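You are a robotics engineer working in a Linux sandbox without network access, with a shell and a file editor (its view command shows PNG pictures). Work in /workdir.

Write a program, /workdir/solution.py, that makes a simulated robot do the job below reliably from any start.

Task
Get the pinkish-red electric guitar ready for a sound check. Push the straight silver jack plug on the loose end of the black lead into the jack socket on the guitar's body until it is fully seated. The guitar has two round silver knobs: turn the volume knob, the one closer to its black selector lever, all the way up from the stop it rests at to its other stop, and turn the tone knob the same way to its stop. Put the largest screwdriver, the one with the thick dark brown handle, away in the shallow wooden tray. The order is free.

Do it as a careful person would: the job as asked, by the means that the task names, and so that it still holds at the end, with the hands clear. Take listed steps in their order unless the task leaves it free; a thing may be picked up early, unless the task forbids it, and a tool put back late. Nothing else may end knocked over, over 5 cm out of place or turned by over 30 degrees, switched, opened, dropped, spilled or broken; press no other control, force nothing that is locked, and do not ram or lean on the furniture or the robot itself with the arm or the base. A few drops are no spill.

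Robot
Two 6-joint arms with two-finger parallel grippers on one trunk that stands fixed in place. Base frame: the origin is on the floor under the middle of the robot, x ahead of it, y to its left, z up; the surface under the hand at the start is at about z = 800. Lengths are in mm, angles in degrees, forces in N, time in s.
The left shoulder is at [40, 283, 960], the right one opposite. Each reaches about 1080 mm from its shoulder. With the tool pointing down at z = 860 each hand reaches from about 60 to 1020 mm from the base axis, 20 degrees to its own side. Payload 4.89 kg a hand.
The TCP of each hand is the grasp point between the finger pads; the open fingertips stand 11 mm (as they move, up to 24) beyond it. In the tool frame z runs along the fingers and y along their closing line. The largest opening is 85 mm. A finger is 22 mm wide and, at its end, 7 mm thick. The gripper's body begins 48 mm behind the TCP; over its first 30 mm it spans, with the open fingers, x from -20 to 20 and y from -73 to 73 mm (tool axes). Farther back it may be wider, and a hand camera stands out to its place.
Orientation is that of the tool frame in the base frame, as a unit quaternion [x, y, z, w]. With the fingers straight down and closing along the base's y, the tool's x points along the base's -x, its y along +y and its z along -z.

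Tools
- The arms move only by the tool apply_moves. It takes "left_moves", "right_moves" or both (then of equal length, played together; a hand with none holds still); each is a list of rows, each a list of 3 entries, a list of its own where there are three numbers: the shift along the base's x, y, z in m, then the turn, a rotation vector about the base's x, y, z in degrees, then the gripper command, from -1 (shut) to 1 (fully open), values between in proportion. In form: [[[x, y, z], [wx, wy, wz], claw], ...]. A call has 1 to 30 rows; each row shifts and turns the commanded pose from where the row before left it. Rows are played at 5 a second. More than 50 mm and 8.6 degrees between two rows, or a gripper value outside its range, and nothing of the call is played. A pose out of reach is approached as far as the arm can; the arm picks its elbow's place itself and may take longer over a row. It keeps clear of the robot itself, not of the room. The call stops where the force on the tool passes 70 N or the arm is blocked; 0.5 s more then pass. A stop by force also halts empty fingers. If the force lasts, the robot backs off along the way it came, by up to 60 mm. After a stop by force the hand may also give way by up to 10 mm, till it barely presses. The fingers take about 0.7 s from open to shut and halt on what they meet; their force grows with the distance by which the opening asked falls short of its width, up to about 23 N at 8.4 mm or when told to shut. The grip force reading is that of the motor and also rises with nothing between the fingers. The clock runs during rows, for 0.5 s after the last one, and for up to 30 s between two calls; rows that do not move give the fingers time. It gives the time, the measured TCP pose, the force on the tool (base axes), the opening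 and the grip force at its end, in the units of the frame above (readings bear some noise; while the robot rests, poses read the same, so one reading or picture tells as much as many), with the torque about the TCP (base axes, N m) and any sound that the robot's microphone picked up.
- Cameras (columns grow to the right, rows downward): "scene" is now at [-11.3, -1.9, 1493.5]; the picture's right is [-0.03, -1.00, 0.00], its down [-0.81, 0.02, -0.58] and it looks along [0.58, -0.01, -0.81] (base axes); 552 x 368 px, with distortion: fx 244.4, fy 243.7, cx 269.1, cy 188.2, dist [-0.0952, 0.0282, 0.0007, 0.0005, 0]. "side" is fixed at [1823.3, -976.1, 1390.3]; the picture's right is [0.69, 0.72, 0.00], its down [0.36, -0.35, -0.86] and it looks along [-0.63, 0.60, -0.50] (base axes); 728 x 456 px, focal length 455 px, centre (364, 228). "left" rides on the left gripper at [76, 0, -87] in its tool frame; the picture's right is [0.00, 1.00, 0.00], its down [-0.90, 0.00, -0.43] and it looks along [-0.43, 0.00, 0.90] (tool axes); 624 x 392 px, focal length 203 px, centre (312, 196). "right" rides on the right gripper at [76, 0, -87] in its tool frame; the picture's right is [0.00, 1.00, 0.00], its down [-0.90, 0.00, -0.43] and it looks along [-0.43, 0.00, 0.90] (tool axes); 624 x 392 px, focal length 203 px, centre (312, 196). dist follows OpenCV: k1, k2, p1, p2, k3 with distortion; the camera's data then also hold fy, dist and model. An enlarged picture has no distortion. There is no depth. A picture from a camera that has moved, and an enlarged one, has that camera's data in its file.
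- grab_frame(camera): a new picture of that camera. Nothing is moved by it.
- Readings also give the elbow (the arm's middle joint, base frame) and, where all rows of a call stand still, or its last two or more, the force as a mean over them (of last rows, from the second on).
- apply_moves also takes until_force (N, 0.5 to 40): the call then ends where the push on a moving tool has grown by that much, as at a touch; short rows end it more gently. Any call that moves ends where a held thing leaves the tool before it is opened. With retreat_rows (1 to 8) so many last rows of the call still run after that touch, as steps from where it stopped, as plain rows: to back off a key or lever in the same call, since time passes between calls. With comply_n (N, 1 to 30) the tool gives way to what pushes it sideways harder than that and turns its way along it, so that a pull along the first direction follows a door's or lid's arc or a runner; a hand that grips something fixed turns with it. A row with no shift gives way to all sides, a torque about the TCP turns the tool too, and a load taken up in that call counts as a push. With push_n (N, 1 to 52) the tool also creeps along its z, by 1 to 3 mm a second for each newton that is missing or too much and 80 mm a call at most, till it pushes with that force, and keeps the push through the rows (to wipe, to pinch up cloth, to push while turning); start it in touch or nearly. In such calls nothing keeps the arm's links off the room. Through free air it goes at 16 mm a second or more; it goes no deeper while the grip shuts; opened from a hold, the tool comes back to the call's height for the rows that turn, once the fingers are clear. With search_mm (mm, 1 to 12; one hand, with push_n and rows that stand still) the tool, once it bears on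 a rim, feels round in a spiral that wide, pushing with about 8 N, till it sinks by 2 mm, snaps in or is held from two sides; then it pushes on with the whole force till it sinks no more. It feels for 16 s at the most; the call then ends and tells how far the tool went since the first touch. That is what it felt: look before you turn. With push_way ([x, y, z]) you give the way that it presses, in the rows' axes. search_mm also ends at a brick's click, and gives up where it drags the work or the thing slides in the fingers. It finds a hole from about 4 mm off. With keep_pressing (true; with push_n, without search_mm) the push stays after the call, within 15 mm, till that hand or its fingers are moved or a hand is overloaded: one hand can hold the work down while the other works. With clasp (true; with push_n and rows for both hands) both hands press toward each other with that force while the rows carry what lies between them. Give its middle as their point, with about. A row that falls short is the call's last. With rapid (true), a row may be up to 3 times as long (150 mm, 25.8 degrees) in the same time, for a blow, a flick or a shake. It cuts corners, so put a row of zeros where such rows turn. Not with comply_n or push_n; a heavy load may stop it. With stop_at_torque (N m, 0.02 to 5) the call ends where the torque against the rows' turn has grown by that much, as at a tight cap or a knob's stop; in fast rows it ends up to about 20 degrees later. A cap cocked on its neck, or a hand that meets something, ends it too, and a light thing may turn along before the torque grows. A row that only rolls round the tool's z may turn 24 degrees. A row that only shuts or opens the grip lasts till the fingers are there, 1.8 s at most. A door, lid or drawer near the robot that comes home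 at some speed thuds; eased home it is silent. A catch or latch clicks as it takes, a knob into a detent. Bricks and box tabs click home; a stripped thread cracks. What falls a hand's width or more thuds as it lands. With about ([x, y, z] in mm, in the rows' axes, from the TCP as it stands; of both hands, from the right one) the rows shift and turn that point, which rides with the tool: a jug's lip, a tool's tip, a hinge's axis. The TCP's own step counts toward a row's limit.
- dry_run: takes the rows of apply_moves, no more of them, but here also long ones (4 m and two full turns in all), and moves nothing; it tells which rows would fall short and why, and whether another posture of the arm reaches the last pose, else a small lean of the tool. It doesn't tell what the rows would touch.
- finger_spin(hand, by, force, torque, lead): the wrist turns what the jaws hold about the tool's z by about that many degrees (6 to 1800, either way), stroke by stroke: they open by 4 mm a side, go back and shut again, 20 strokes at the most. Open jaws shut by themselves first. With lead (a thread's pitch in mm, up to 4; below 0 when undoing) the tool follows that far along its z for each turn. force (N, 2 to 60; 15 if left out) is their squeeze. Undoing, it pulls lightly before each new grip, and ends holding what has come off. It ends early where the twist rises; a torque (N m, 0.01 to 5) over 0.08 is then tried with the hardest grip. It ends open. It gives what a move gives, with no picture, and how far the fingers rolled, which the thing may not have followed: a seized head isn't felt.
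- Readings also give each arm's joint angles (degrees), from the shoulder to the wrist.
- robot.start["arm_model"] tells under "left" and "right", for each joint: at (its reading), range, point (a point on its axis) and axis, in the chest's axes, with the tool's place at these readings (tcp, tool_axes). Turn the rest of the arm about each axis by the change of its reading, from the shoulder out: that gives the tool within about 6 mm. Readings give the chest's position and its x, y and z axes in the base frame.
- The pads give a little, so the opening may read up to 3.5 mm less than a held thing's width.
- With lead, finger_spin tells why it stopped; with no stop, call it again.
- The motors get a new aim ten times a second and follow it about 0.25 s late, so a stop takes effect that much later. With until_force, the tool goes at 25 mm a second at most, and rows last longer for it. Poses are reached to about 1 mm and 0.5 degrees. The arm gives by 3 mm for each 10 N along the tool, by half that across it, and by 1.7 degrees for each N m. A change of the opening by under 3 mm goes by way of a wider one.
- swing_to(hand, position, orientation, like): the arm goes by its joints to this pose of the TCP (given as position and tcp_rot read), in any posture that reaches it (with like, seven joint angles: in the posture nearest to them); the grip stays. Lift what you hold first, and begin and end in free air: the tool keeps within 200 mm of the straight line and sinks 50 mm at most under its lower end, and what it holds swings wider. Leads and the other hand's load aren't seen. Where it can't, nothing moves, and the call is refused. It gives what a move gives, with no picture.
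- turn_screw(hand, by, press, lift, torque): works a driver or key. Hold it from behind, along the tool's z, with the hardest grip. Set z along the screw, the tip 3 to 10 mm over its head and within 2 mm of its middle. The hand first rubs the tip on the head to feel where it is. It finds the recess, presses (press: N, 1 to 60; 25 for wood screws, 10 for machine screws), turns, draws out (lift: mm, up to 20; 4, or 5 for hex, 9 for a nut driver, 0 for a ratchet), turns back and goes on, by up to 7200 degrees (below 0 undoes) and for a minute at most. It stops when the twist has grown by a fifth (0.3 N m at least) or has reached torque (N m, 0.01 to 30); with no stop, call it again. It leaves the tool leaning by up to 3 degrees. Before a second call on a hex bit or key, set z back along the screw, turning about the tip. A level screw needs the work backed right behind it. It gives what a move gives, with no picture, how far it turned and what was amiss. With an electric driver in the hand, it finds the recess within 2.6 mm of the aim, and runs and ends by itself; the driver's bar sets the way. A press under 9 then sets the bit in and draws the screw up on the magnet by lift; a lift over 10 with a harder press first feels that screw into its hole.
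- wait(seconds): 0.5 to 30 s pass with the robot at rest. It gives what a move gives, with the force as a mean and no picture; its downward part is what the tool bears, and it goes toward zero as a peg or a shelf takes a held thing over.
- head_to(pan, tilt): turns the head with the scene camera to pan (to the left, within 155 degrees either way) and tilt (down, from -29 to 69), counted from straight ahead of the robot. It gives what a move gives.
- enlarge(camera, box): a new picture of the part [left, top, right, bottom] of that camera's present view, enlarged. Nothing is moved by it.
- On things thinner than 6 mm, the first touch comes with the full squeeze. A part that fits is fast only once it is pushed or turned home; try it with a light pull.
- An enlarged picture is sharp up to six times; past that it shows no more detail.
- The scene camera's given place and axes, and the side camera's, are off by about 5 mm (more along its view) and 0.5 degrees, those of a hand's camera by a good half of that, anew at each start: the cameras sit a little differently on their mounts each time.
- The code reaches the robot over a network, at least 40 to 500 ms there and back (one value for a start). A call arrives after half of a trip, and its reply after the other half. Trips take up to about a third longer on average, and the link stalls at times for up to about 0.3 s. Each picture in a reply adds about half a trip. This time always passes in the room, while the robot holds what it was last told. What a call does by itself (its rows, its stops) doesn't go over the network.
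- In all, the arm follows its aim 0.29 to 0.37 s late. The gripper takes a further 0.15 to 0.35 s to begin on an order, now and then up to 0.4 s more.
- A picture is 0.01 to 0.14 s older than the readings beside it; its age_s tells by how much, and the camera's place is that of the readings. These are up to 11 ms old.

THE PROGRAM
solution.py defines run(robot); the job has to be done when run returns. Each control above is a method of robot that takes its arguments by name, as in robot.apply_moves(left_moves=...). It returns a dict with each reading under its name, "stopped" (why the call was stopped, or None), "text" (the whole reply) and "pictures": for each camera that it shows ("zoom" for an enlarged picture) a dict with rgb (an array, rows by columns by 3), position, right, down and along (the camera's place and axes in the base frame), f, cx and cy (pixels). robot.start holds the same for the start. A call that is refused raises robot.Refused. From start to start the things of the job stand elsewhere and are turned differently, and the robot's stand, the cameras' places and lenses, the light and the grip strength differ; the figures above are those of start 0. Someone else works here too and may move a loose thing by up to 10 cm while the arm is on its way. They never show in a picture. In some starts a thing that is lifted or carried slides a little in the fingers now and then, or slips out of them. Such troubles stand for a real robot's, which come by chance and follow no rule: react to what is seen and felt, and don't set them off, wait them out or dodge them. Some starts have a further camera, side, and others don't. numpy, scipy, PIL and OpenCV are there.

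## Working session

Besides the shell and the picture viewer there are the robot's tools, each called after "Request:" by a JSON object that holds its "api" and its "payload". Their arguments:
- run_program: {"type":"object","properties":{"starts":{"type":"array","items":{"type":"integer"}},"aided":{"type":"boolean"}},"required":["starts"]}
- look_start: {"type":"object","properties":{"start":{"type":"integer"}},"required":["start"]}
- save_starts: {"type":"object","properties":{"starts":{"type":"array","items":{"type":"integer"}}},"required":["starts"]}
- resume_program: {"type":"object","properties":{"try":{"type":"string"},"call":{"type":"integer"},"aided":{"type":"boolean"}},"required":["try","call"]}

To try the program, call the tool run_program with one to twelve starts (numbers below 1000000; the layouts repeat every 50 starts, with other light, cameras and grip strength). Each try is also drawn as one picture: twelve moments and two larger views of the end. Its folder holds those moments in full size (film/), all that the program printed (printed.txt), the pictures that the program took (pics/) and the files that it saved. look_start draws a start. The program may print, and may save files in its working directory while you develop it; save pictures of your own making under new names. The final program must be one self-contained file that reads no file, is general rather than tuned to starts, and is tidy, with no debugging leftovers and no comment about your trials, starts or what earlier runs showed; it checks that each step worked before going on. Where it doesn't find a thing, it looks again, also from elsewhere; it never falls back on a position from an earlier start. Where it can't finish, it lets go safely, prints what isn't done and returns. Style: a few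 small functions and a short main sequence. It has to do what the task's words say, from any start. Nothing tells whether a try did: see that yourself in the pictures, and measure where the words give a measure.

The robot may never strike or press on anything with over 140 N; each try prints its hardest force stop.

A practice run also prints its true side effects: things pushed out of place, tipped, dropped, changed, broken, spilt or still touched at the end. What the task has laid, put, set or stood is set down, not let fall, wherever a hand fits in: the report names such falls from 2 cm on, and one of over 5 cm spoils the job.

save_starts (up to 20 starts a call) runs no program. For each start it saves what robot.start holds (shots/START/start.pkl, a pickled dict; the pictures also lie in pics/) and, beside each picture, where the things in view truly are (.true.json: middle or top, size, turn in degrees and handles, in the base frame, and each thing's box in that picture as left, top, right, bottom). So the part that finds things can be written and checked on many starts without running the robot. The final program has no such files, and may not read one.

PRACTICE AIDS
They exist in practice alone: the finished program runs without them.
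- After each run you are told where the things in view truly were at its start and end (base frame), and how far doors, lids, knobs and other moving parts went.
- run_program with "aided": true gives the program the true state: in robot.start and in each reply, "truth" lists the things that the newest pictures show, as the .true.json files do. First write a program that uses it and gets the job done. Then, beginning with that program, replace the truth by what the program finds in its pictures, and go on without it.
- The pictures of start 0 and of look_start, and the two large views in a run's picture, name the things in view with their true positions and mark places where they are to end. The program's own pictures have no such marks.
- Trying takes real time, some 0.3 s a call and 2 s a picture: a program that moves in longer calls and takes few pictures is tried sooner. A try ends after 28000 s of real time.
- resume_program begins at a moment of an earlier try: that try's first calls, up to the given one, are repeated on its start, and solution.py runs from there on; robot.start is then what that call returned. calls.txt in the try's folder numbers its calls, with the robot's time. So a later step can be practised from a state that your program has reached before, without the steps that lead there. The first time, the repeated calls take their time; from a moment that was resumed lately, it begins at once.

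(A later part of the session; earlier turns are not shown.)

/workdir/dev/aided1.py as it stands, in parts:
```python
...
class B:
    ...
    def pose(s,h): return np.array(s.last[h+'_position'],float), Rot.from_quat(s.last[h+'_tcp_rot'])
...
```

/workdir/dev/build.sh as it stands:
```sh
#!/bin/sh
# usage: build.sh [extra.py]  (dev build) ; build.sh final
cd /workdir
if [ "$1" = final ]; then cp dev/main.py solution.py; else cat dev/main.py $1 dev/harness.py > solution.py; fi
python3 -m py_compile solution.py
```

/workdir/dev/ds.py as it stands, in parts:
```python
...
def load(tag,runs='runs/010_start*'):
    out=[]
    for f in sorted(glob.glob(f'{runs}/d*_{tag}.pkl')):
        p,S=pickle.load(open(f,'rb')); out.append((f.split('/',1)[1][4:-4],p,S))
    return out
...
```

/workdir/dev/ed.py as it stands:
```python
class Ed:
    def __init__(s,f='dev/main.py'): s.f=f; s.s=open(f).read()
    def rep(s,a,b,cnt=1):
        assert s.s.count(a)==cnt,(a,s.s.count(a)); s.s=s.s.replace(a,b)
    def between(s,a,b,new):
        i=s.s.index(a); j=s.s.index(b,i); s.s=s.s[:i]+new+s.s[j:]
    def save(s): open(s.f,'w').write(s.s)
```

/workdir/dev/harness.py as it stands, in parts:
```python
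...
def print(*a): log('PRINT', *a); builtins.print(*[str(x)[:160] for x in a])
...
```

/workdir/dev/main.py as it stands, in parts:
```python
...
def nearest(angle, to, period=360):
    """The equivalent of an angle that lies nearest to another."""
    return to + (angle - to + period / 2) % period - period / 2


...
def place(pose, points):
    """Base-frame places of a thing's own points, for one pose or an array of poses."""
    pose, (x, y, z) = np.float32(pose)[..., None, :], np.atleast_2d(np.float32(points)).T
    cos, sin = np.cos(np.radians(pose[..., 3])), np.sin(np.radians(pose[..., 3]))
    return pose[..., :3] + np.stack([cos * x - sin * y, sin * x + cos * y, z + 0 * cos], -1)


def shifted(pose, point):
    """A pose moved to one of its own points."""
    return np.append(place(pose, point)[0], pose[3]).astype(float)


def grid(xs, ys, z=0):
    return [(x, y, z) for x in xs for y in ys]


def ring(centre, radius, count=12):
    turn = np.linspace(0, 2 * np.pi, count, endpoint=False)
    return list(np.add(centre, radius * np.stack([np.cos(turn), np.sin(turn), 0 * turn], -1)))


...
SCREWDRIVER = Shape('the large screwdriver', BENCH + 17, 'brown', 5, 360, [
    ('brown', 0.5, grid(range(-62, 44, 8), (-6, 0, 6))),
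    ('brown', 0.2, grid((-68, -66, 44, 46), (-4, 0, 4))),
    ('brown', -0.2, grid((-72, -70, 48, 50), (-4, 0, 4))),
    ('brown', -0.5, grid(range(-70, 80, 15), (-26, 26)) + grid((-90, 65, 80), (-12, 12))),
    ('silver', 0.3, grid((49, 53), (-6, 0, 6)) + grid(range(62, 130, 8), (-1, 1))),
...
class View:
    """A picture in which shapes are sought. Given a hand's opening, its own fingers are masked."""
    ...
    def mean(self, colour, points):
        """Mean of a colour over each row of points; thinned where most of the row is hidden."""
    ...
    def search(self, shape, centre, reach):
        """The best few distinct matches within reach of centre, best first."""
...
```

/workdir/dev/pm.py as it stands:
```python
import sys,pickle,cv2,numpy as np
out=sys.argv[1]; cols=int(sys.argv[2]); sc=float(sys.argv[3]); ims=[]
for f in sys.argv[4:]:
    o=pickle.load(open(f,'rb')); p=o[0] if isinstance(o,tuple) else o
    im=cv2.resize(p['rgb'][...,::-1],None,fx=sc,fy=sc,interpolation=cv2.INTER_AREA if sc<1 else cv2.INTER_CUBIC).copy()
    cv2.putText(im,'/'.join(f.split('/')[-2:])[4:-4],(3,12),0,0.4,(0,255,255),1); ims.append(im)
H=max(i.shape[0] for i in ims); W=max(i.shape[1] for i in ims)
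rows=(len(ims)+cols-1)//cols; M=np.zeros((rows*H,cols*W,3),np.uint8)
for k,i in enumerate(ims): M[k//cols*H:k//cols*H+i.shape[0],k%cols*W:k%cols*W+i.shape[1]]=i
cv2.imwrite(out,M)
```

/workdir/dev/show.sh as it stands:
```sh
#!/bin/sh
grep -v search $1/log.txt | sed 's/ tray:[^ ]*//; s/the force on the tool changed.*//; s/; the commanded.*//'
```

Request:
{"api": "run_program", "payload": {"starts": [50,59,54,20,21,22], "aided": true}}

```text
start 50: the program ran to its end; ended at 408 s after 188 calls; force stops 0; side effects: none; picture: runs/015_start50/film.png
truly, at the start (base frame, mm): straight jack plug middle [652.0, -350.0, 806.0], turned -90.0 degrees; electric guitar middle [1166.0, -148.0, 829.0], turned -30.0 degrees; guitar volume knob middle [798.0, -49.0, 853.0], turned to 0.0 degrees (shut 0.0, open 300.0); guitar tone knob middle [770.0, -33.0, 853.0], turned to 150.0 degrees (shut 0.0, open 300.0); large screwdriver middle [920.0, -268.0, 817.0], turned 24.0 degrees; parts tray top [485.0, 155.0, 804.0], turned 3.0 degrees; hex key middle [535.0, 120.0, 806.0], turned 7.0 degrees; parts tray middle [485.0, 155.0, 820.0], turned 3.0 degrees; narrow slotted bit middle [762.0, -448.0, 807.0], turned -107.0 degrees; small cross-head bit middle [776.0, -453.0, 807.0], turned -107.0 degrees; bit case clasp middle [824.0, -348.0, 815.0], turned to -0.0 degrees (shut 90.0, open 0.0); bit case lid middle [811.0, -391.0, 805.0], turned to 0.0 degrees (shut 180.0, open 0.0); wide slotted bit middle [790.0, -457.0, 807.0], turned -107.0 degrees; bit case middle [790.0, -459.0, 809.0], turned -107.0 degrees; large cross-head bit middle [805.0, -462.0, 807.0], turned -107.0 degrees; hex bit middle [819.0, -466.0, 807.0], turned -107.0 degrees
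truly, at the end (base frame, mm): straight jack plug middle [745.0, -21.0, 856.0], turned -86.0 degrees; electric guitar middle [1166.0, -148.0, 829.0], turned -30.0 degrees; guitar volume knob middle [798.0, -49.0, 853.0], turned to 300.0 degrees (shut 0.0, open 300.0); guitar tone knob middle [770.0, -33.0, 853.0], turned to 300.0 degrees (shut 0.0, open 300.0); large screwdriver middle [488.0, 150.0, 821.0], turned 95.0 degrees; parts tray top [485.0, 155.0, 804.0], turned 3.0 degrees; sanding block middle [730.0, 710.0, 815.0], turned -10.0 degrees; ash test board middle [790.0, 570.0, 821.0], turned 0.0 degrees; volume pot on its jig middle [770.0, -720.0, 816.0], turned -90.0 degrees
truly, parts that move: guitar volume knob turns from 0 (shut) to 300 (open) degrees: 0 at the start, 0 to 300 on the way, 300 at the end; guitar tone knob turns from 0 (shut) to 300 (open) degrees: 150 at the start, 150 to 300 on the way, 300 at the end; bit case clasp turns from 90 (shut) to 0 (open) degrees: -0 at the start, -0 to -0 on the way, -0 at the end; bit case lid turns from 180 (shut) to 0 (open) degrees: 0 at the start, 0 to 0 on the way, 0 at the end; diagonal pliers handle turns from 0 (shut) to -24 (open) degrees: 0 at the start, 0 to 0 on the way, 0 at the end; tuner key slides from 0 (shut) to 2 (open) mm: -0 at the start, -0 to -0 on the way, -0 at the end; pickup selector switch turns from -28 (shut) to 28 (open) degrees: -28 at the start, -28 to -28 on the way, -28 at the end; neck pickup slides from -3 (shut) to 2 (open) mm: -0 at the start, -0 to -0 on the way, -0 at the end
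Ready for the sound check.

start 59: the program ran to its end; ended at 425 s after 186 calls; force stops 0; side effects: none; picture: runs/015_start59/film.png
truly, at the start (base frame, mm): straight jack plug middle [602.0, -300.0, 806.0], turned -90.0 degrees; electric guitar middle [1116.0, -98.0, 829.0], turned -30.0 degrees; guitar volume knob middle [748.0, 1.0, 853.0], turned to 0.0 degrees (shut 0.0, open 300.0); guitar tone knob middle [720.0, 17.0, 853.0], turned to 150.0 degrees (shut 0.0, open 300.0); large screwdriver middle [870.0, -218.0, 817.0], turned 24.0 degrees; parts tray top [577.0, 416.0, 804.0], turned -93.0 degrees; hex key middle [536.0, 370.0, 806.0], turned -90.0 degrees; parts tray middle [577.0, 416.0, 820.0], turned -93.0 degrees; narrow slotted bit middle [712.0, -398.0, 807.0], turned -107.0 degrees; small cross-head bit middle [726.0, -403.0, 807.0], turned -107.0 degrees; bit case clasp middle [774.0, -298.0, 815.0], turned to -0.0 degrees (shut 90.0, open 0.0); bit case lid middle [761.0, -341.0, 805.0], turned to 0.0 degrees (shut 180.0, open 0.0); wide slotted bit middle [741.0, -407.0, 807.0], turned -107.0 degrees; bit case middle [740.0, -409.0, 809.0], turned -107.0 degrees; large cross-head bit middle [755.0, -411.0, 807.0], turned -107.0 degrees
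truly, at the end (base frame, mm): straight jack plug middle [695.0, 30.0, 856.0], turned -88.0 degrees; electric guitar middle [1116.0, -98.0, 829.0], turned -30.0 degrees; guitar volume knob middle [748.0, 2.0, 853.0], turned to 300.0 degrees (shut 0.0, open 300.0); guitar tone knob middle [720.0, 18.0, 853.0], turned to 300.0 degrees (shut 0.0, open 300.0); large screwdriver middle [574.0, 416.0, 821.0], turned -2.0 degrees; parts tray top [577.0, 416.0, 804.0], turned -93.0 degrees; parts tray middle [577.0, 416.0, 820.0], turned -93.0 degrees; hex key middle [536.0, 370.0, 806.0], turned -90.0 degrees; sanding block middle [680.0, 760.0, 815.0], turned -10.0 degrees; volume pot on its jig middle [720.0, -670.0, 816.0], turned -90.0 degrees; ash test board middle [740.0, 620.0, 821.0], turned 0.0 degrees; narrow slotted bit middle [712.0, -398.0, 807.0], turned -107.0 degrees
truly, parts that move: guitar volume knob turns from 0 (shut) to 300 (open) degrees: 0 at the start, 0 to 300 on the way, 300 at the end; guitar tone knob turns from 0 (shut) to 300 (open) degrees: 150 at the start, 138.3 to 300 on the way, 300 at the end; bit case clasp turns from 90 (shut) to 0 (open) degrees: -0 at the start, -0 to -0 on the way, -0 at the end; bit case lid turns from 180 (shut) to 0 (open) degrees: 0 at the start, 0 to 0 on the way, 0 at the end; diagonal pliers handle turns from 0 (shut) to -24 (open) degrees: 0 at the start, 0 to 0 on the way, 0 at the end; tuner key slides from 0 (shut) to 2 (open) mm: -0 at the start, -0 to -0 on the way, -0 at the end; pickup selector switch turns from -28 (shut) to 28 (open) degrees: -28 at the start, -28 to -28 on the way, -28 at the end; neck pickup slides from -3 (shut) to 2 (open) mm: -0 at the start, -0 to -0 on the way, -0 at the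 end
Ready for the sound check.

start 54: the program ran to its end; ended at 623 s after 276 calls; force stops 0; side effects: none; picture: runs/015_start54/film.png
truly, at the start (base frame, mm): straight jack plug middle [602.0, -350.0, 806.0], turned -90.0 degrees; electric guitar middle [1116.0, -148.0, 829.0], turned -30.0 degrees; guitar volume knob middle [748.0, -49.0, 853.0], turned to 0.0 degrees (shut 0.0, open 300.0); guitar tone knob middle [720.0, -33.0, 853.0], turned to 150.0 degrees (shut 0.0, open 300.0); large screwdriver middle [870.0, -268.0, 817.0], turned 24.0 degrees; parts tray top [515.0, 379.0, 804.0], turned -93.0 degrees; bit case clasp middle [774.0, -348.0, 815.0], turned to -0.0 degrees (shut 90.0, open 0.0); bit case lid middle [761.0, -391.0, 805.0], turned to 0.0 degrees (shut 180.0, open 0.0); narrow slotted bit middle [712.0, -448.0, 807.0], turned -107.0 degrees; pickup selector switch middle [778.0, -63.0, 858.0], turned to -28.0 degrees (shut -28.0, open 28.0); small cross-head bit middle [726.0, -453.0, 807.0], turned -107.0 degrees; wide slotted bit middle [740.0, -457.0, 807.0], turned -107.0 degrees; diagonal pliers middle [842.0, -328.0, 805.0], turned -131.0 degrees; bit case middle [740.0, -459.0, 809.0], turned -107.0 degrees; hex key middle [475.0, 333.0, 806.0], turned -90.0 degrees; large cross-head bit middle [755.0, -462.0, 807.0], turned -107.0 degrees
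truly, at the end (base frame, mm): straight jack plug middle [695.0, -22.0, 856.0], turned -85.0 degrees; electric guitar middle [1115.0, -148.0, 829.0], turned -30.0 degrees; guitar volume knob middle [747.0, -49.0, 853.0], turned to 300.0 degrees (shut 0.0, open 300.0); guitar tone knob middle [719.0, -34.0, 853.0], turned to 300.0 degrees (shut 0.0, open 300.0); large screwdriver middle [508.0, 379.0, 821.0], turned -4.0 degrees; parts tray top [515.0, 379.0, 804.0], turned -93.0 degrees; parts tray middle [515.0, 379.0, 820.0], turned -93.0 degrees; sanding block middle [680.0, 710.0, 815.0], turned -10.0 degrees; ash test board middle [740.0, 570.0, 821.0], turned 0.0 degrees; hex key middle [475.0, 333.0, 806.0], turned -90.0 degrees; volume pot on its jig middle [720.0, -720.0, 816.0], turned -90.0 degrees; narrow slotted bit middle [712.0, -448.0, 807.0], turned -107.0 degrees; small cross-head bit middle [726.0, -453.0, 807.0], turned -107.0 degrees; bit case middle [740.0, -459.0, 809.0], turned -107.0 degrees; wide slotted bit middle [740.0, -457.0, 807.0], turned -107.0 degrees; large cross-head bit middle [755.0, -462.0, 807.0], turned -107.0 degrees
truly, parts that move: guitar volume knob turns from 0 (shut) to 300 (open) degrees: 0 at the start, 0 to 300 on the way, 300 at the end; guitar tone knob turns from 0 (shut) to 300 (open) degrees: 150 at the start, 150 to 300 on the way, 300 at the end; bit case clasp turns from 90 (shut) to 0 (open) degrees: -0 at the start, -0 to -0 on the way, -0 at the end; bit case lid turns from 180 (shut) to 0 (open) degrees: 0 at the start, 0 to 0 on the way, 0 at the end; pickup selector switch turns from -28 (shut) to 28 (open) degrees: -28 at the start, -28 to -28 on the way, -28 at the end; diagonal pliers handle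 turns from 0 (shut) to -24 (open) degrees: 0 at the start, 0 to 0 on the way, 0 at the end; tuner key slides from 0 (shut) to 2 (open) mm: -0 at the start, -0 to -0 on the way, -0 at the end; neck pickup slides from -3 (shut) to 2 (open) mm: -0 at the start, -0 to -0 on the way, -0 at the end
While putting the screwdriver away: the large screwdriver is not where it was expected
While putting the screwdriver away: the large screwdriver is not where it was expected
Ready for the sound check.

start 20: the program ran to its end; ended at 377 s after 179 calls; force stops 0; side effects: none; picture: runs/015_start20/film.png
truly, at the start (base frame, mm): straight jack plug middle [552.0, -400.0, 806.0], turned -90.0 degrees; electric guitar middle [1066.0, -198.0, 829.0], turned -30.0 degrees; guitar volume knob middle [698.0, -99.0, 853.0], turned to 0.0 degrees (shut 0.0, open 300.0); guitar tone knob middle [670.0, -83.0, 853.0], turned to 150.0 degrees (shut 0.0, open 300.0); large screwdriver middle [820.0, -318.0, 817.0], turned 24.0 degrees; parts tray top [428.0, 52.0, 804.0], turned -2.0 degrees; narrow slotted bit middle [662.0, -498.0, 807.0], turned -107.0 degrees; small cross-head bit middle [676.0, -503.0, 807.0], turned -107.0 degrees; wide slotted bit middle [690.0, -507.0, 807.0], turned -107.0 degrees; bit case middle [690.0, -509.0, 809.0], turned -107.0 degrees; large cross-head bit middle [705.0, -511.0, 807.0], turned -107.0 degrees; hex bit middle [719.0, -516.0, 807.0], turned -107.0 degrees; bit case lid middle [711.0, -441.0, 805.0], turned to 0.0 degrees (shut 180.0, open 0.0); bit case clasp middle [724.0, -398.0, 815.0], turned to -0.0 degrees (shut 90.0, open 0.0); parts tray middle [428.0, 52.0, 820.0], turned -2.0 degrees; hex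 key middle [474.0, 12.0, 806.0], turned 1.0 degrees
truly, at the end (base frame, mm): straight jack plug middle [645.0, -71.0, 856.0], turned -89.0 degrees; electric guitar middle [1066.0, -198.0, 829.0], turned -30.0 degrees; guitar volume knob middle [697.0, -99.0, 853.0], turned to 300.0 degrees (shut 0.0, open 300.0); guitar tone knob middle [669.0, -83.0, 853.0], turned to 300.0 degrees (shut 0.0, open 300.0); large screwdriver middle [429.0, 49.0, 821.0], turned 88.0 degrees; parts tray top [428.0, 52.0, 804.0], turned -2.0 degrees; sanding block middle [630.0, 660.0, 815.0], turned -10.0 degrees; narrow slotted bit middle [662.0, -498.0, 807.0], turned -107.0 degrees; ash test board middle [690.0, 520.0, 821.0], turned 0.0 degrees; small cross-head bit middle [676.0, -503.0, 807.0], turned -107.0 degrees; bit case middle [690.0, -509.0, 809.0], turned -107.0 degrees; wide slotted bit middle [690.0, -507.0, 807.0], turned -107.0 degrees; large cross-head bit middle [705.0, -511.0, 807.0], turned -107.0 degrees; volume pot on its jig middle [670.0, -770.0, 816.0], turned -90.0 degrees; hex bit middle [719.0, -516.0, 807.0], turned -107.0 degrees; yellow felt pad middle [720.0, 740.0, 823.0], turned -90.0 degrees
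truly, parts that move: guitar volume knob turns from 0 (shut) to 300 (open) degrees: 0 at the start, 0 to 300 on the way, 300 at the end; guitar tone knob turns from 0 (shut) to 300 (open) degrees: 150 at the start, 150 to 300 on the way, 300 at the end; bit case lid turns from 180 (shut) to 0 (open) degrees: 0 at the start, 0 to 0 on the way, 0 at the end; bit case clasp turns from 90 (shut) to 0 (open) degrees: -0 at the start, -0 to -0 on the way, -0 at the end; diagonal pliers handle turns from 0 (shut) to -24 (open) degrees: 0 at the start, 0 to 0 on the way, 0 at the end; pickup selector switch turns from -28 (shut) to 28 (open) degrees: -28 at the start, -28 to -28 on the way, -28 at the end; tuner key slides from 0 (shut) to 2 (open) mm: -0 at the start, -0 to -0 on the way, -0 at the end; neck pickup slides from -3 (shut) to 2 (open) mm: -0 at the start, -0 to -0 on the way, -0 at the end
Ready for the sound check.

start 21: the program ran to its end; ended at 370 s after 178 calls; force stops 0; side effects: none; picture: runs/015_start21/film.png
truly, at the start (base frame, mm): straight jack plug middle [552.0, -300.0, 806.0], turned -90.0 degrees; electric guitar middle [1066.0, -98.0, 829.0], turned -30.0 degrees; guitar volume knob middle [698.0, 1.0, 853.0], turned to 0.0 degrees (shut 0.0, open 300.0); guitar tone knob middle [670.0, 17.0, 853.0], turned to 150.0 degrees (shut 0.0, open 300.0); large screwdriver middle [820.0, -218.0, 817.0], turned 24.0 degrees; parts tray top [397.0, 290.0, 804.0], turned 5.0 degrees; hex key middle [448.0, 256.0, 806.0], turned 8.0 degrees; parts tray middle [397.0, 290.0, 820.0], turned 5.0 degrees; bit case clasp middle [724.0, -298.0, 815.0], turned to -0.0 degrees (shut 90.0, open 0.0); narrow slotted bit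 middle [662.0, -398.0, 807.0], turned -107.0 degrees; bit case lid middle [711.0, -341.0, 805.0], turned to 0.0 degrees (shut 180.0, open 0.0); small cross-head bit middle [676.0, -403.0, 807.0], turned -107.0 degrees; wide slotted bit middle [691.0, -407.0, 807.0], turned -107.0 degrees; bit case middle [690.0, -409.0, 809.0], turned -107.0 degrees; large cross-head bit middle [705.0, -411.0, 807.0], turned -107.0 degrees
truly, at the end (base frame, mm): straight jack plug middle [645.0, 29.0, 856.0], turned -87.0 degrees; electric guitar middle [1066.0, -98.0, 829.0], turned -30.0 degrees; guitar volume knob middle [698.0, 1.0, 853.0], turned to 300.0 degrees (shut 0.0, open 300.0); guitar tone knob middle [670.0, 17.0, 853.0], turned to 300.0 degrees (shut 0.0, open 300.0); large screwdriver middle [397.0, 288.0, 821.0], turned 96.0 degrees; parts tray top [397.0, 290.0, 804.0], turned 5.0 degrees; ash test board middle [690.0, 620.0, 821.0], turned 0.0 degrees; volume pot on its jig middle [670.0, -670.0, 816.0], turned -90.0 degrees; sanding block middle [630.0, 760.0, 815.0], turned -10.0 degrees; narrow slotted bit middle [662.0, -398.0, 807.0], turned -107.0 degrees; pick tin lid middle [760.0, -600.0, 813.0], turned -90.0 degrees; small cross-head bit middle [676.0, -403.0, 807.0], turned -107.0 degrees; bit case middle [690.0, -409.0, 809.0], turned -107.0 degrees; parts tray middle [397.0, 290.0, 820.0], turned 5.0 degrees; pick tin middle [760.0, -600.0, 808.0], turned -90.0 degrees; wide slotted bit middle [691.0, -407.0, 807.0], turned -107.0 degrees
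truly, parts that move: guitar volume knob turns from 0 (shut) to 300 (open) degrees: 0 at the start, 0 to 300 on the way, 300 at the end; guitar tone knob turns from 0 (shut) to 300 (open) degrees: 150 at the start, 150 to 300 on the way, 300 at the end; bit case clasp turns from 90 (shut) to 0 (open) degrees: -0 at the start, -0 to -0 on the way, -0 at the end; bit case lid turns from 180 (shut) to 0 (open) degrees: 0 at the start, 0 to 0 on the way, 0 at the end; diagonal pliers handle turns from 0 (shut) to -24 (open) degrees: 0 at the start, 0 to 0 on the way, 0 at the end; tuner key slides from 0 (shut) to 2 (open) mm: -0 at the start, -0 to -0 on the way, -0 at the end; pickup selector switch turns from -28 (shut) to 28 (open) degrees: -28 at the start, -28 to -28 on the way, -28 at the end; neck pickup slides from -3 (shut) to 2 (open) mm: -0 at the start, -0 to -0 on the way, -0 at the end
Ready for the sound check.

start 22: the program ran to its end; ended at 470 s after 184 calls; force stops 0; side effects: none; picture: runs/015_start22/film.png
truly, at the start (base frame, mm): straight jack plug middle [602.0, -400.0, 806.0], turned -90.0 degrees; electric guitar middle [1116.0, -198.0, 829.0], turned -30.0 degrees; guitar volume knob middle [748.0, -99.0, 853.0], turned to 0.0 degrees (shut 0.0, open 300.0); guitar tone knob middle [720.0, -83.0, 853.0], turned to 150.0 degrees (shut 0.0, open 300.0); large screwdriver middle [870.0, -318.0, 817.0], turned 24.0 degrees; parts tray top [453.0, 326.0, 804.0], turned 97.0 degrees; parts tray middle [453.0, 326.0, 820.0], turned 97.0 degrees; narrow slotted bit middle [712.0, -498.0, 807.0], turned -107.0 degrees; bit case clasp middle [774.0, -398.0, 815.0], turned to -0.0 degrees (shut 90.0, open 0.0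); small cross-head bit middle [726.0, -503.0, 807.0], turned -107.0 degrees; bit case lid middle [761.0, -441.0, 805.0], turned to 0.0 degrees (shut 180.0, open 0.0); hex key middle [485.0, 378.0, 806.0], turned 100.0 degrees; wide slotted bit middle [740.0, -507.0, 807.0], turned -107.0 degrees; bit case middle [740.0, -509.0, 809.0], turned -107.0 degrees; large cross-head bit middle [755.0, -512.0, 807.0], turned -107.0 degrees; pickup selector switch middle [777.0, -113.0, 858.0], turned to -28.0 degrees (shut -28.0, open 28.0)
truly, at the end (base frame, mm): straight jack plug middle [695.0, -71.0, 856.0], turned -87.0 degrees; electric guitar middle [1116.0, -198.0, 829.0], turned -30.0 degrees; guitar volume knob middle [747.0, -99.0, 853.0], turned to 300.0 degrees (shut 0.0, open 300.0); guitar tone knob middle [720.0, -83.0, 853.0], turned to 300.0 degrees (shut 0.0, open 300.0); large screwdriver middle [449.0, 325.0, 821.0], turned 8.0 degrees; parts tray top [453.0, 326.0, 804.0], turned 97.0 degrees; hex key middle [485.0, 378.0, 806.0], turned 100.0 degrees; sanding block middle [680.0, 660.0, 815.0], turned -10.0 degrees; parts tray middle [453.0, 326.0, 820.0], turned 97.0 degrees; narrow slotted bit middle [712.0, -498.0, 807.0], turned -107.0 degrees; ash test board middle [740.0, 520.0, 821.0], turned 0.0 degrees; small cross-head bit middle [726.0, -503.0, 807.0], turned -107.0 degrees; bit case middle [740.0, -509.0, 809.0], turned -107.0 degrees; wide slotted bit middle [740.0, -507.0, 807.0], turned -107.0 degrees; volume pot on its jig middle [720.0, -770.0, 816.0], turned -90.0 degrees; large cross-head bit middle [755.0, -512.0, 807.0], turned -107.0 degrees
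truly, parts that move: guitar volume knob turns from 0 (shut) to 300 (open) degrees: 0 at the start, 0 to 300 on the way, 300 at the end; guitar tone knob turns from 0 (shut) to 300 (open) degrees: 150 at the start, 140 to 300 on the way, 300 at the end; bit case clasp turns from 90 (shut) to 0 (open) degrees: -0 at the start, -0 to -0 on the way, -0 at the end; bit case lid turns from 180 (shut) to 0 (open) degrees: 0 at the start, 0 to 0 on the way, 0 at the end; pickup selector switch turns from -28 (shut) to 28 (open) degrees: -28 at the start, -28 to -28 on the way, -28 at the end; diagonal pliers handle turns from 0 (shut) to -24 (open) degrees: 0 at the start, 0 to 0 on the way, 0 at the end; tuner key slides from 0 (shut) to 2 (open) mm: -0 at the start, -0 to -0 on the way, -0 at the end; neck pickup slides from -3 (shut) to 2 (open) mm: -0 at the start, -0 to -0 on the way, -0 at the end
Ready for the sound check.
```

```bash
cd /workdir; cat runs/015_start54/log.txt | grep -B6 PRINT | head -16| sed 's/ plug:[^ ]*//' | cut -c1-200; for s in 50 59 54 20 21 22; do dev/show.sh runs/015_start$s | sed 's/ sd:[^ ]*//; s/ v300 t300//' | grep "probe<\|lower<push\|leave_plug\|move<enter" | cut -c1-120; echo; done; ls runs/015_start54/d*stow* runs/015_start54/d*still*
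```

```text
34 l move<travel t80 [479.1,-103.4,976.5] F[-0.3,0.8,0.7] Mz0.03 w85.0/0.1  sd:[505,-68,817]/52/13 v0 t150
35 l move<travel t81 [481.0,-98.7,977.8] F[0.4,0.4,1.3] Mz-0.01 w85.0/0.1 
   search large sc 120 0.90[479.7,-99.1,817.0,51.6] 0.87[479.6,-98.9,817.0,51.2] 0.7s
37 l move<travel t84 [479.5,-96.8,896.8] F[-0.2,-0.6,0.0] Mz-0.01 w85.0/0.0 
   search large sc 120 0.93[483.1,-97.2,817.0,52.1] 0.93[482.8,-96.7,817.0,51.9] 0.7s
39 l move<pick_screwdriver t87 [483.0,-98.4,866.6] F[-0.2,-0.5,0.8] Mz0.02 w47.2/0.1  sd:[383,-5,817]/101/46 v0 t150
PRINT While putting the screwdriver away: the large screwdriver is not where it was expected
--
   search large sc 120 0.76[503.2,-99.2,817.0,101.5] 0.76[503.2,-99.2,817.0,101.5] 0.7s
76 l move<travel t169 [503.2,-98.2,896.5] F[0.4,0.8,-1.0] Mz-0.01 w85.0/0.1 
   search large sc 120 0.67[501.9,-95.8,817.0,101.6] 0.58[503.5,-79.8,817.0,106.6] 0.9s
78 l move<pick_screwdriver t172 [500.6,-94.9,865.4] F[0.0,0.0,0.2] Mz0.05 w47.0/0.1 
79 l move<pick_screwdriver t173 [501.6,-96.9,866.7] F[-0.4,0.7,-0.5] Mz-0.02 w47.0/0.1 
   search large sc 12 0.52[508.0,-122.1,830.4,281.1] 0.3s
PRINT While putting the screwdriver away: the large screwdriver is not where it was expected
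--
174 r move<enter_socket t378 [725.9,-20.2,1014.8] F[0.3,-0.7,-0.7] Mz0.02 w12.8/30.6  plug:[744,-20,995]/-88/1
177 r probe<enter_socket t385 [728.0,-20.4,895.1] F[0.6,-0.3,-0.6] Mz0.01 w12.8/30.5  plug:[746,-20,876]/-87/2 stopped i
178 r probe<enter_socket t387 [727.9,-20.9,889.0] F[0.0,-1.3,0.8] Mz0.01 w12.8/31.0  plug:[746,-21,870]/-87/3 stopped in
183 r lower<push_home t396 [736.5,-21.0,904.2] F[-0.7,-0.7,2.3] Mz-0.01 w10.5/30.9  plug:[746,-21,856]/-86/2 heard: snap
184 r grip<leave_plug t397 [737.2,-21.9,903.3] F[0.0,0.1,0.1] Mz0.03 w25.2/0.1  plug:[745,-21,856]/-86/1
185 r move<leave_plug t399 [676.5,-24.8,903.6] F[0.7,0.2,0.2] Mz-0.02 w25.2/0.0 

174 r move<enter_socket t398 [676.4,29.4,1016.3] F[-0.1,-0.8,-0.8] Mz0.01 w12.9/43.1  plug:[695,30,998]/-90/1
176 r probe<enter_socket t404 [677.1,29.5,893.9] F[-0.1,-0.8,0.3] Mz-0.02 w12.9/42.8  plug:[695,30,876]/-89/1 stopped in
177 r probe<enter_socket t406 [676.9,29.5,887.7] F[-1.5,0.3,0.0] Mz0.01 w12.9/42.8  plug:[695,30,870]/-90/1 stopped in r
181 r lower<push_home t414 [684.2,30.8,909.7] F[-1.0,-0.4,0.5] Mz0.0 w9.4/42.8  plug:[695,30,856]/-89/1 heard: snap stop
182 r grip<leave_plug t416 [684.8,30.7,909.0] F[0.2,0.2,-0.2] Mz-0.02 w24.9/0.0  plug:[695,30,856]/-88/1
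183 r move<leave_plug t417 [624.9,29.1,909.0] F[-0.2,0.0,-0.5] Mz0.02 w24.9/0.2 

262 r move<enter_socket t593 [678.5,-22.4,1014.5] F[-0.6,0.1,-0.4] Mz0.0 w12.9/43.7  plug:[697,-22,999]/-87/2
265 r probe<enter_socket t600 [676.3,-22.2,891.8] F[0.3,-0.5,0.4] Mz0.01 w12.9/43.5  plug:[695,-22,876]/-86/1 stopped in
266 r probe<enter_socket t603 [676.4,-22.1,885.2] F[-0.2,0.0,1.6] Mz0.0 w12.9/43.9  plug:[695,-22,869]/-85/2 stopped in 
270 r lower<push_home t611 [684.9,-21.7,909.4] F[-1.0,1.9,0.5] Mz0.02 w9.9/43.4  plug:[695,-21,856]/-85/1 heard: snap st
271 r grip<leave_plug t613 [686.4,-22.5,909.4] F[-0.8,0.8,-0.9] Mz0.0 w25.0/0.0  plug:[695,-22,856]/-85/1
272 r move<leave_plug t614 [626.1,-22.4,909.7] F[0.4,-0.5,0.7] Mz-0.01 w25.0/0.0 

165 r move<enter_socket t350 [628.1,-72.4,1017.8] F[-0.3,-1.0,-0.2] Mz0.01 w12.8/33.8  plug:[646,-72,998]/-91/1
168 r probe<enter_socket t356 [627.2,-72.6,893.9] F[1.2,0.2,-3.5] Mz0.02 w12.8/33.9  plug:[645,-72,874]/-91/2 stopped in
169 r probe<enter_socket t359 [627.4,-72.0,888.7] F[-0.5,-0.3,-1.7] Mz0.02 w12.8/34.1  plug:[646,-72,870]/-91/2 stopped 
174 r lower<push_home t368 [634.9,-71.6,904.5] F[-2.2,-1.1,0.5] Mz-0.02 w10.2/33.6  plug:[645,-71,856]/-90/1 heard: snap
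175 r grip<leave_plug t369 [635.7,-71.7,904.6] F[-0.3,0.4,-0.4] Mz-0.01 w24.7/0.0  plug:[645,-71,856]/-89/2
176 r move<leave_plug t370 [576.1,-73.8,904.6] F[-0.4,0.5,-0.5] Mz0.05 w24.7/0.1 

164 r move<enter_socket t343 [627.9,31.0,1016.6] F[-1.1,0.3,-0.4] Mz0.01 w12.9/21.2  plug:[646,31,1001]/-89/1
167 r probe<enter_socket t350 [628.1,29.1,891.0] F[1.7,0.2,-0.8] Mz0.0 w12.9/22.0  plug:[646,29,876]/-88/3 stopped in ro
168 r probe<enter_socket t352 [627.1,29.0,884.0] F[0.9,-0.1,-0.2] Mz-0.01 w12.9/21.3  plug:[646,29,869]/-88/2 stopped in
173 r lower<push_home t361 [635.5,29.5,904.4] F[-1.8,0.2,0.8] Mz-0.01 w10.5/22.1  plug:[645,30,856]/-87/2 heard: snap st
174 r grip<leave_plug t362 [635.5,29.5,904.3] F[-0.5,0.9,1.0] Mz0.02 w25.3/0.0  plug:[645,29,856]/-87/1
175 r move<leave_plug t363 [575.4,27.9,902.6] F[-0.3,-1.0,-0.2] Mz0.02 w25.3/0.1 

171 r move<enter_socket t439 [675.9,-69.7,1017.5] F[1.3,-0.6,-0.5] Mz0.0 w12.8/34.0  plug:[694,-69,999]/-90/1
174 r probe<enter_socket t447 [677.3,-71.9,893.2] F[0.3,-0.7,-1.2] Mz0.0 w12.8/33.8  plug:[696,-71,875]/-89/2 stopped in
175 r probe<enter_socket t450 [677.5,-72.0,887.3] F[0.5,-0.1,-0.1] Mz-0.06 w12.8/34.0  plug:[696,-71,869]/-89/3 stopped 
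179 r lower<push_home t459 [685.3,-71.3,910.1] F[-1.2,1.3,0.4] Mz0.02 w9.2/33.7  plug:[695,-71,856]/-88/1 heard: snap st
180 r grip<leave_plug t460 [686.2,-71.4,910.2] F[0.7,0.0,0.1] Mz0.05 w25.2/0.1  plug:[695,-71,856]/-87/1
181 r move<leave_plug t462 [626.3,-72.6,910.1] F[0.4,0.5,0.0] Mz0.03 w25.2/0.0 

runs/015_start54/d024_still_there.pkl
runs/015_start54/d040_still_there.pkl
runs/015_start54/d062_still_there.pkl
runs/015_start54/d080_still_there.pkl
runs/015_start54/d103_still_there.pkl
runs/015_start54/d120_still_there.pkl
runs/015_start54/d126_stow_screwdriver.pkl
runs/015_start54/d128_stow_screwdriver.pkl
runs/015_start54/d133_stow_screwdriver.pkl
runs/015_start54/d257_still_there.pkl
```

```bash
cd /workdir; sed -n '/^24 \|^25 /,/^104 /p' runs/015_start54/log.txt | sed 's/ plug:[^ ]*//; s/ v0 t150//; s/the force on the tool.*//' | cut -c1-150 | grep -v "search tray" | head -90; cd runs/015_start54; python3 ../../dev/pm.py ../../dev/m.png 3 0.7 d038_home_in.pkl d040_still_there.pkl d062_still_there.pkl d075_home_in.pkl d077_home_in.pkl d080_still_there.pkl
```

```text
25 r lower<pick_screwdriver t53 [834.4,-287.5,831.5] F[0.1,-0.3,-0.4] Mz-0.01 w47.0/0.0 
26 r grip<pick_screwdriver t55 [834.4,-287.4,831.7] F[0.7,0.5,0.2] Mz0.03 w33.1/43.9  sd:[871,-272,817]/23/12
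27 r move<pick_screwdriver t57 [833.9,-287.6,902.6] F[0.2,0.1,-1.8] Mz-0.02 w33.1/43.9  sd:[871,-272,888]/22/12
28 r move<carry t61 [481.3,-99.3,900.3] F[0.6,0.6,-2.0] Mz-0.03 w33.1/44.3  sd:[506,-68,886]/52/12 tray:[515,379,820]/-93/0
29 r lower<set_down t65 [480.9,-99.5,831.6] F[0.0,-0.1,-0.7] Mz0.0 w33.1/43.4  sd:[506,-68,817]/52/12 tray:[515,379,820]/-93/0 stopped in row 17 (righ
30 r grip<set_down t67 [481.0,-99.5,831.6] F[0.4,0.3,0.7] Mz0.01 w47.5/0.0  sd:[505,-68,817]/52/13 tray:[515,379,820]/-93/0
31 r move<rise t70 [480.7,-99.8,998.7] F[-0.1,0.8,0.6] Mz0.01 w47.5/0.1 
32 r move<travel t74 [449.9,-601.3,1099.8] F[0.0,-0.1,0.6] Mz-0.03 w84.9/0.0 
33 r move<travel t75 [451.5,-599.2,1101.1] F[0.0,0.6,-0.1] Mz0.0 w84.9/0.1 
34 l move<travel t80 [479.1,-103.4,976.5] F[-0.3,0.8,0.7] Mz0.03 w85.0/0.1  sd:[505,-68,817]/52/13
35 l move<travel t81 [481.0,-98.7,977.8] F[0.4,0.4,1.3] Mz-0.01 w85.0/0.1 
   search large sc 120 0.90[479.7,-99.1,817.0,51.6] 0.87[479.6,-98.9,817.0,51.2] 0.7s
37 l move<travel t84 [479.5,-96.8,896.8] F[-0.2,-0.6,0.0] Mz-0.01 w85.0/0.0 
   search large sc 120 0.93[483.1,-97.2,817.0,52.1] 0.93[482.8,-96.7,817.0,51.9] 0.7s
39 l move<pick_screwdriver t87 [483.0,-98.4,866.6] F[-0.2,-0.5,0.8] Mz0.02 w47.2/0.1  sd:[383,-5,817]/101/46
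PRINT While putting the screwdriver away: the large screwdriver is not where it was expected
41 l move<rise t89 [481.5,-96.9,951.6] F[-0.1,0.6,0.0] Mz-0.01 w47.2/0.0  sd:[383,-5,817]/101/45
42 l move<travel t94 [450.5,599.1,1102.2] F[-0.2,-0.3,1.0] Mz-0.02 w85.0/0.1  sd:[383,-5,817]/101/45 tray:[515,379,820]/-93/0
43 l move<travel t95 [450.2,599.9,1099.1] F[0.3,0.2,0.2] Mz0.0 w85.0/0.0 
   search large sc 260 0.83[390.0,-40.8,817.0,99.6] 0.78[389.5,-39.9,817.0,99.8] 0.8s
   search large sc 260 0.46[983.1,-255.1,817.0,302.5] 0.45[814.3,51.8,817.0,61.6] 1.9s
56 r move<travel t129 [388.9,-40.4,975.3] F[0.7,0.1,-0.5] Mz0.02 w84.9/0.1 
57 r move<travel t130 [390.5,-40.9,978.3] F[0.7,0.3,0.3] Mz0.0 w84.9/0.1 
   search large sc 120 0.76[393.2,-47.6,817.0,101.1] 0.73[396.4,-45.9,817.0,103.4] 1.5s
59 r move<travel t133 [393.6,-47.2,898.0] F[-0.5,0.3,-0.1] Mz-0.02 w84.9/0.0 
   search large sc 120 0.78[392.2,-45.4,817.0,101.1] 0.78[392.2,-45.4,817.0,101.1] 1.4s
61 r move<pick_screwdriver t136 [393.1,-44.8,866.9] F[0.4,-0.2,0.4] Mz0.01 w47.5/0.1 
   search large sc 12 0.74[391.8,-43.7,817.0,101.1] 0.2s
63 r lower<pick_screwdriver t139 [392.1,-44.9,827.9] F[1.0,-0.6,0.6] Mz0.02 w47.5/0.0 
64 r grip<pick_screwdriver t141 [392.0,-45.0,827.9] F[0.2,0.1,0.6] Mz-0.01 w34.5/43.9  sd:[385,-5,817]/101/46 tray:[515,379,820]/-93/0
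65 r move<pick_screwdriver t143 [392.8,-46.8,899.5] F[-0.4,0.4,-0.9] Mz-0.02 w34.5/43.6  sd:[385,-7,889]/101/46 tray:[515,379,820]/-93/0
66 r move<carry t145 [497.6,-99.1,900.4] F[-0.5,0.1,-1.6] Mz-0.01 w34.5/43.8  sd:[490,-59,890]/101/46 tray:[515,379,820]/-93/0
67 r move<carry t146 [501.2,-99.4,900.1] F[-0.1,-0.5,-0.6] Mz0.0 w34.5/43.7  sd:[493,-59,889]/101/46 tray:[515,379,820]/-93/0
68 r lower<set_down t150 [501.2,-99.2,827.7] F[0.2,0.9,0.5] Mz-0.01 w34.5/43.5  sd:[493,-59,817]/101/46 tray:[515,379,820]/-93/0 stopped in row 18 (ri
69 r grip<set_down t152 [501.2,-99.2,827.7] F[0.1,0.1,-0.5] Mz-0.01 w47.5/0.0  sd:[493,-59,817]/101/45 tray:[515,379,820]/-93/0
70 r move<rise t154 [502.7,-98.7,1000.3] F[-0.2,0.5,0.0] Mz-0.01 w47.5/0.0 
71 r move<travel t158 [449.1,-602.6,1101.0] F[0.3,-0.1,0.4] Mz-0.01 w85.0/0.0 
72 r move<travel t160 [451.2,-599.9,1099.9] F[0.2,-0.6,0.7] Mz-0.01 w85.0/0.1 
73 l move<travel t165 [501.8,-99.0,978.3] F[0.5,-0.6,1.2] Mz0.01 w85.0/0.0  sd:[493,-59,817]/101/45
74 l move<travel t166 [499.8,-100.9,976.4] F[-0.5,-0.1,-0.1] Mz0.01 w85.0/0.0 
   search large sc 120 0.76[503.2,-99.2,817.0,101.5] 0.76[503.2,-99.2,817.0,101.5] 0.7s
76 l move<travel t169 [503.2,-98.2,896.5] F[0.4,0.8,-1.0] Mz-0.01 w85.0/0.1 
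   search large sc 120 0.67[501.9,-95.8,817.0,101.6] 0.58[503.5,-79.8,817.0,106.6] 0.9s
78 l move<pick_screwdriver t172 [500.6,-94.9,865.4] F[0.0,0.0,0.2] Mz0.05 w47.0/0.1 
79 l move<pick_screwdriver t173 [501.6,-96.9,866.7] F[-0.4,0.7,-0.5] Mz-0.02 w47.0/0.1 
   search large sc 12 0.52[508.0,-122.1,830.4,281.1] 0.3s
PRINT While putting the screwdriver away: the large screwdriver is not where it was expected
81 l move<rise t175 [501.9,-96.1,951.4] F[-0.2,-0.9,1.0] Mz0.02 w47.0/0.0 
82 l move<travel t180 [448.3,598.6,1099.2] F[-0.7,0.3,0.0] Mz0.05 w85.1/0.1  sd:[493,-59,817]/101/45 tray:[515,379,820]/-93/0
83 l move<travel t182 [449.9,599.3,1100.3] F[-0.8,0.0,-0.1] Mz-0.01 w85.1/0.1 
   search large sc 260 0.62[517.9,-128.9,817.0,283.9] 0.24[662.0,-343.2,817.0,176.9] 1.0s
   search large sc 260 0.74[500.8,-95.3,817.0,100.8] 0.74[500.8,-95.3,817.0,100.8] 1.1s
   search large sc 260 0.40[989.3,-249.9,817.0,290.9] 0.39[995.0,-265.9,817.0,107.4] 0.9s
   search large sc 260 0.42[813.9,52.3,817.0,59.6] 0.39[980.2,-247.8,817.0,288.4] 1.7s
96 r move<travel t221 [500.4,-94.0,973.3] F[-0.8,0.5,0.5] Mz0.01 w85.0/0.0 
97 r move<travel t222 [501.1,-95.1,977.4] F[0.1,-0.4,0.7] Mz0.0 w85.0/0.0 
   search large sc 120 0.79[504.0,-101.3,817.0,101.5] 0.68[507.6,-98.6,817.0,104.6] 0.7s
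99 r move<travel t224 [504.6,-102.8,899.1] F[-0.1,0.3,-0.1] Mz0.0 w85.0/0.1 
   search large sc 120 0.77[502.5,-98.8,817.0,101.1] 0.54[506.9,-121.0,817.0,280.0] 0.9s
101 r move<pick_screwdriver t227 [503.2,-98.5,865.7] F[-0.6,-1.0,-1.0] Mz0.01 w47.1/0.1 
102 r move<pick_screwdriver t228 [502.0,-98.0,866.1] F[-0.4,0.4,-0.4] Mz-0.02 w47.1/0.0 
   search large sc 12 0.81[502.3,-97.2,817.0,101.3] 0.2s
104 r lower<pick_screwdriver t232 [500.3,-98.1,828.8] F[0.7,-0.5,-0.3] Mz-0.01 w47.1/0.0 
```

View /workdir/dev/m.png

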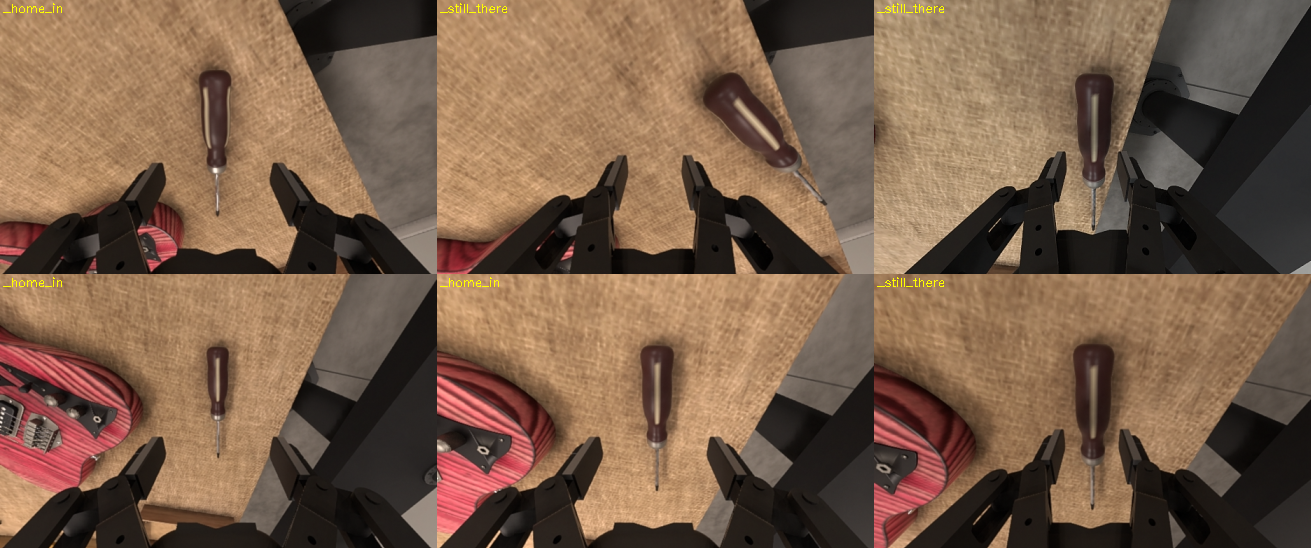

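```bash
cd /workdir; dev/build.sh final; cat > dev/t9.py <<'E'
import sys,glob,pickle,time; sys.path.insert(0,'dev')
from main import *
from multiprocessing import Pool
def one(f):
    p,S=pickle.load(open(f,'rb')); t=S['large screwdriver']; true=shifted([*t['centre'],t['yaw']],(-40,0,0))
    head='head' in f
    d=true[:3]-p['position']; z=d@p['along']
    if z<0 or abs(d@p['right'])/z*p['f']>p['cx']*0.7 or abs(d@p['down'])/z*p['f']>p['cy']*0.7: return
    if not head and np.linalg.norm(d[:2])>130: return
    v=View(p,None if head else 47 if 'still' in f else 85); t0=time.time()
    m=v.search(SCREWDRIVER,np.r_[true[:2]+[3,-2],817],12 if 'still' in f else 120)
    if not m: return f,head,t['tilt'],0,99,99,99,0,0
    e=place([0,0,0,-true[3]],m[0].pose[:3]-true[:3])[0]
    wrong=[x.score for x in m if np.linalg.norm((x.pose-true)[:2])>20 or abs(nearest(x.pose[3]-true[3],0))>20]
    return f,head,t['tilt'],m[0].score,e[0],e[1],nearest(m[0].pose[3]-true[3],0),max(wrong+[0]),time.time()-t0
fs=[f for r in sys.argv[1:] for k in('home_in','still_there','head_view') for f in sorted(glob.glob(f'runs/{r}/d*_{k}.pkl')) if int(f.split('/d')[-1][:3])<125]
R=[r for r in Pool(4).map(one,fs) if r]
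for head in(False,True):
  for rolled in (False,True):
    A=np.array([r[3:] for r in R if r[1]==head and (r[2]>25)==rolled])
    if len(A): print('head',head,'rolled',rolled,len(A),'min',A.min(0).round(2),'max',A.max(0).round(2),'mean',A.mean(0).round(2))
for r in R:
    if r[3]<0.7 or abs(r[6])>5: print(r[0],np.round(r[2:],2))
E
nproc; export OMP_NUM_THREADS=1; python3 dev/t9.py '015_*'
python3 - <<'E'
import sys; sys.path.insert(0,'dev')
from ed import Ed
e=Ed()
e.rep("('brown', 0.5, grid(range(-62, 44, 8), (-6, 0, 6))),","('brown', 0.6, grid(range(-62, 20, 10), range(-12, 13, 4)) + grid((28, 36, 42), (-5, 0, 5))),")
e.rep("spots = spots[self.mean(shape.core, spots[:, None]) > 0.4]","spots = spots[self.mean(shape.core, spots[:, None] + ring((0, 0, 0), 1.5 * shape.step, 6)) > 0.45]")
e.rep("apart = np.hypot(*(poses - pose)[:, :2].T) > 8 * shape.step","apart = (np.hypot(*(poses - pose)[:, :2].T) > 8 * shape.step) | (np.cos(np.radians(poses[:, 3] - pose[3])) < 0)")
e.rep("len(matches) < 4","len(matches) < 5")
e.save()
E
python3 dev/t9.py '015_*'
```

```text
2
head False rolled False 23 min [ 0.83 -3.35 -2.45 -1.79  0.    0.25] max [0.95 4.9  5.94 0.13 0.67 2.16] mean [ 0.89  1.37  0.61 -1.09  0.45  1.33]
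head False rolled True 13 min [   0.52  -24.9    -4.76 -179.87    0.      0.29] max [  0.81   2.83  -0.98 179.89   0.54   2.42] mean [  0.71  -6.06  -2.14 -13.36   0.44   1.39]
head True rolled False 11 min [  0.71 -15.16 -17.39  -2.14   0.55   1.36] max [ 0.92 19.86 13.22  2.11  0.89  2.59] mean [ 0.83  5.57 -4.18  0.71  0.66  1.92]
head True rolled True 2 min [ 0.74  2.92 -0.74 -1.36  0.57  0.99] max [ 0.83  3.53 -0.03 -0.18  0.59  1.56] mean [ 0.79  3.23 -0.39 -0.77  0.58  1.27]
runs/015_start54/d077_home_in.pkl [45.    0.67  2.16 -1.74  0.56  0.54  2.25]
runs/015_start54/d040_still_there.pkl [ 45.     0.53 -22.74  -1.85 179.89   0.53   0.29]
runs/015_start54/d080_still_there.pkl [  45.      0.52  -24.76   -2.65 -179.87    0.52    0.63]
runs/015_start54/d120_still_there.pkl [  45.      0.54  -24.9    -0.98 -178.91    0.54    0.59]
head False rolled False 23 min [ 0.8  -3.13 -3.45 -2.37  0.57  1.08] max [ 0.89 18.3   3.88  0.86  0.65  3.44] mean [ 0.85  3.9   0.27 -0.95  0.61  2.41]
head False rolled True 13 min [ 0.75 -3.78 -2.22 -0.82  0.52  0.83] max [0.88 2.86 0.08 0.49 0.6  3.09] mean [ 0.82 -0.94 -1.03 -0.15  0.57  2.17]
head True rolled False 11 min [  0.72 -15.13 -16.88  -1.4    0.54   1.33] max [ 0.92 20.06 10.61  1.93  0.89  3.16] mean [ 0.83  5.45 -4.56  0.97  0.65  2.62]
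head True rolled True 2 min [ 0.73  2.81 -2.63  0.25  0.58  1.46] max [ 0.81  3.32 -1.92  0.5   0.58  2.5 ] mean [ 0.77  3.06 -2.28  0.37  0.58  1.98]
```

```bash
cd /workdir; sed -i 's/if r\[3\]<0.7 or abs(r\[6\])>5:/if r[3]<0.7 or abs(r[6])>5 or (not r[1] and abs(r[4])>6):/; s/Pool(4)/Pool(2)/' dev/t9.py; export OMP_NUM_THREADS=1; python3 dev/t9.py '015_*' '014_*'
```

```text
head False rolled False 47 min [ 0.79 -3.62 -3.57 -2.37  0.57  0.49] max [ 0.89 18.86  4.1   0.93  0.66  1.45] mean [ 0.84  3.96 -0.11 -0.75  0.61  1.01]
head False rolled True 13 min [ 0.75 -3.78 -2.22 -0.82  0.52  0.52] max [0.88 2.86 0.08 0.49 0.6  1.33] mean [ 0.82 -0.94 -1.03 -0.15  0.57  0.92]
head True rolled False 23 min [  0.72 -15.13 -16.88  -1.4    0.54   0.97] max [ 0.92 20.06 11.4   2.41  0.89  1.46] mean [ 0.83  5.49 -4.7   1.05  0.63  1.2 ]
head True rolled True 2 min [ 0.73  2.81 -2.63  0.25  0.58  1.04] max [ 0.81  3.32 -1.92  0.5   0.58  1.1 ] mean [ 0.77  3.06 -2.28  0.37  0.58  1.07]
runs/015_start20/d021_home_in.pkl [13.    0.81 15.65  0.16 -2.37  0.57  1.13]
runs/015_start21/d021_home_in.pkl [13.    0.8  17.61  2.08 -2.29  0.62  1.07]
runs/015_start59/d021_home_in.pkl [13.    0.86 16.07  3.88 -1.65  0.65  1.43]
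runs/015_start20/d023_still_there.pkl [13.    0.8  18.3   0.1  -2.36  0.59  0.71]
runs/014_start20/d021_home_in.pkl [13.    0.82 15.45  0.   -2.17  0.62  1.45]
runs/014_start54/d039_home_in.pkl [13.    0.87 18.08  0.46 -1.15  0.66  1.3 ]
runs/014_start59/d021_home_in.pkl [13.    0.85 16.16  4.1  -1.6   0.6   1.35]
runs/014_start20/d023_still_there.pkl [13.    0.8  18.86 -0.26 -1.9   0.58  0.51]
```

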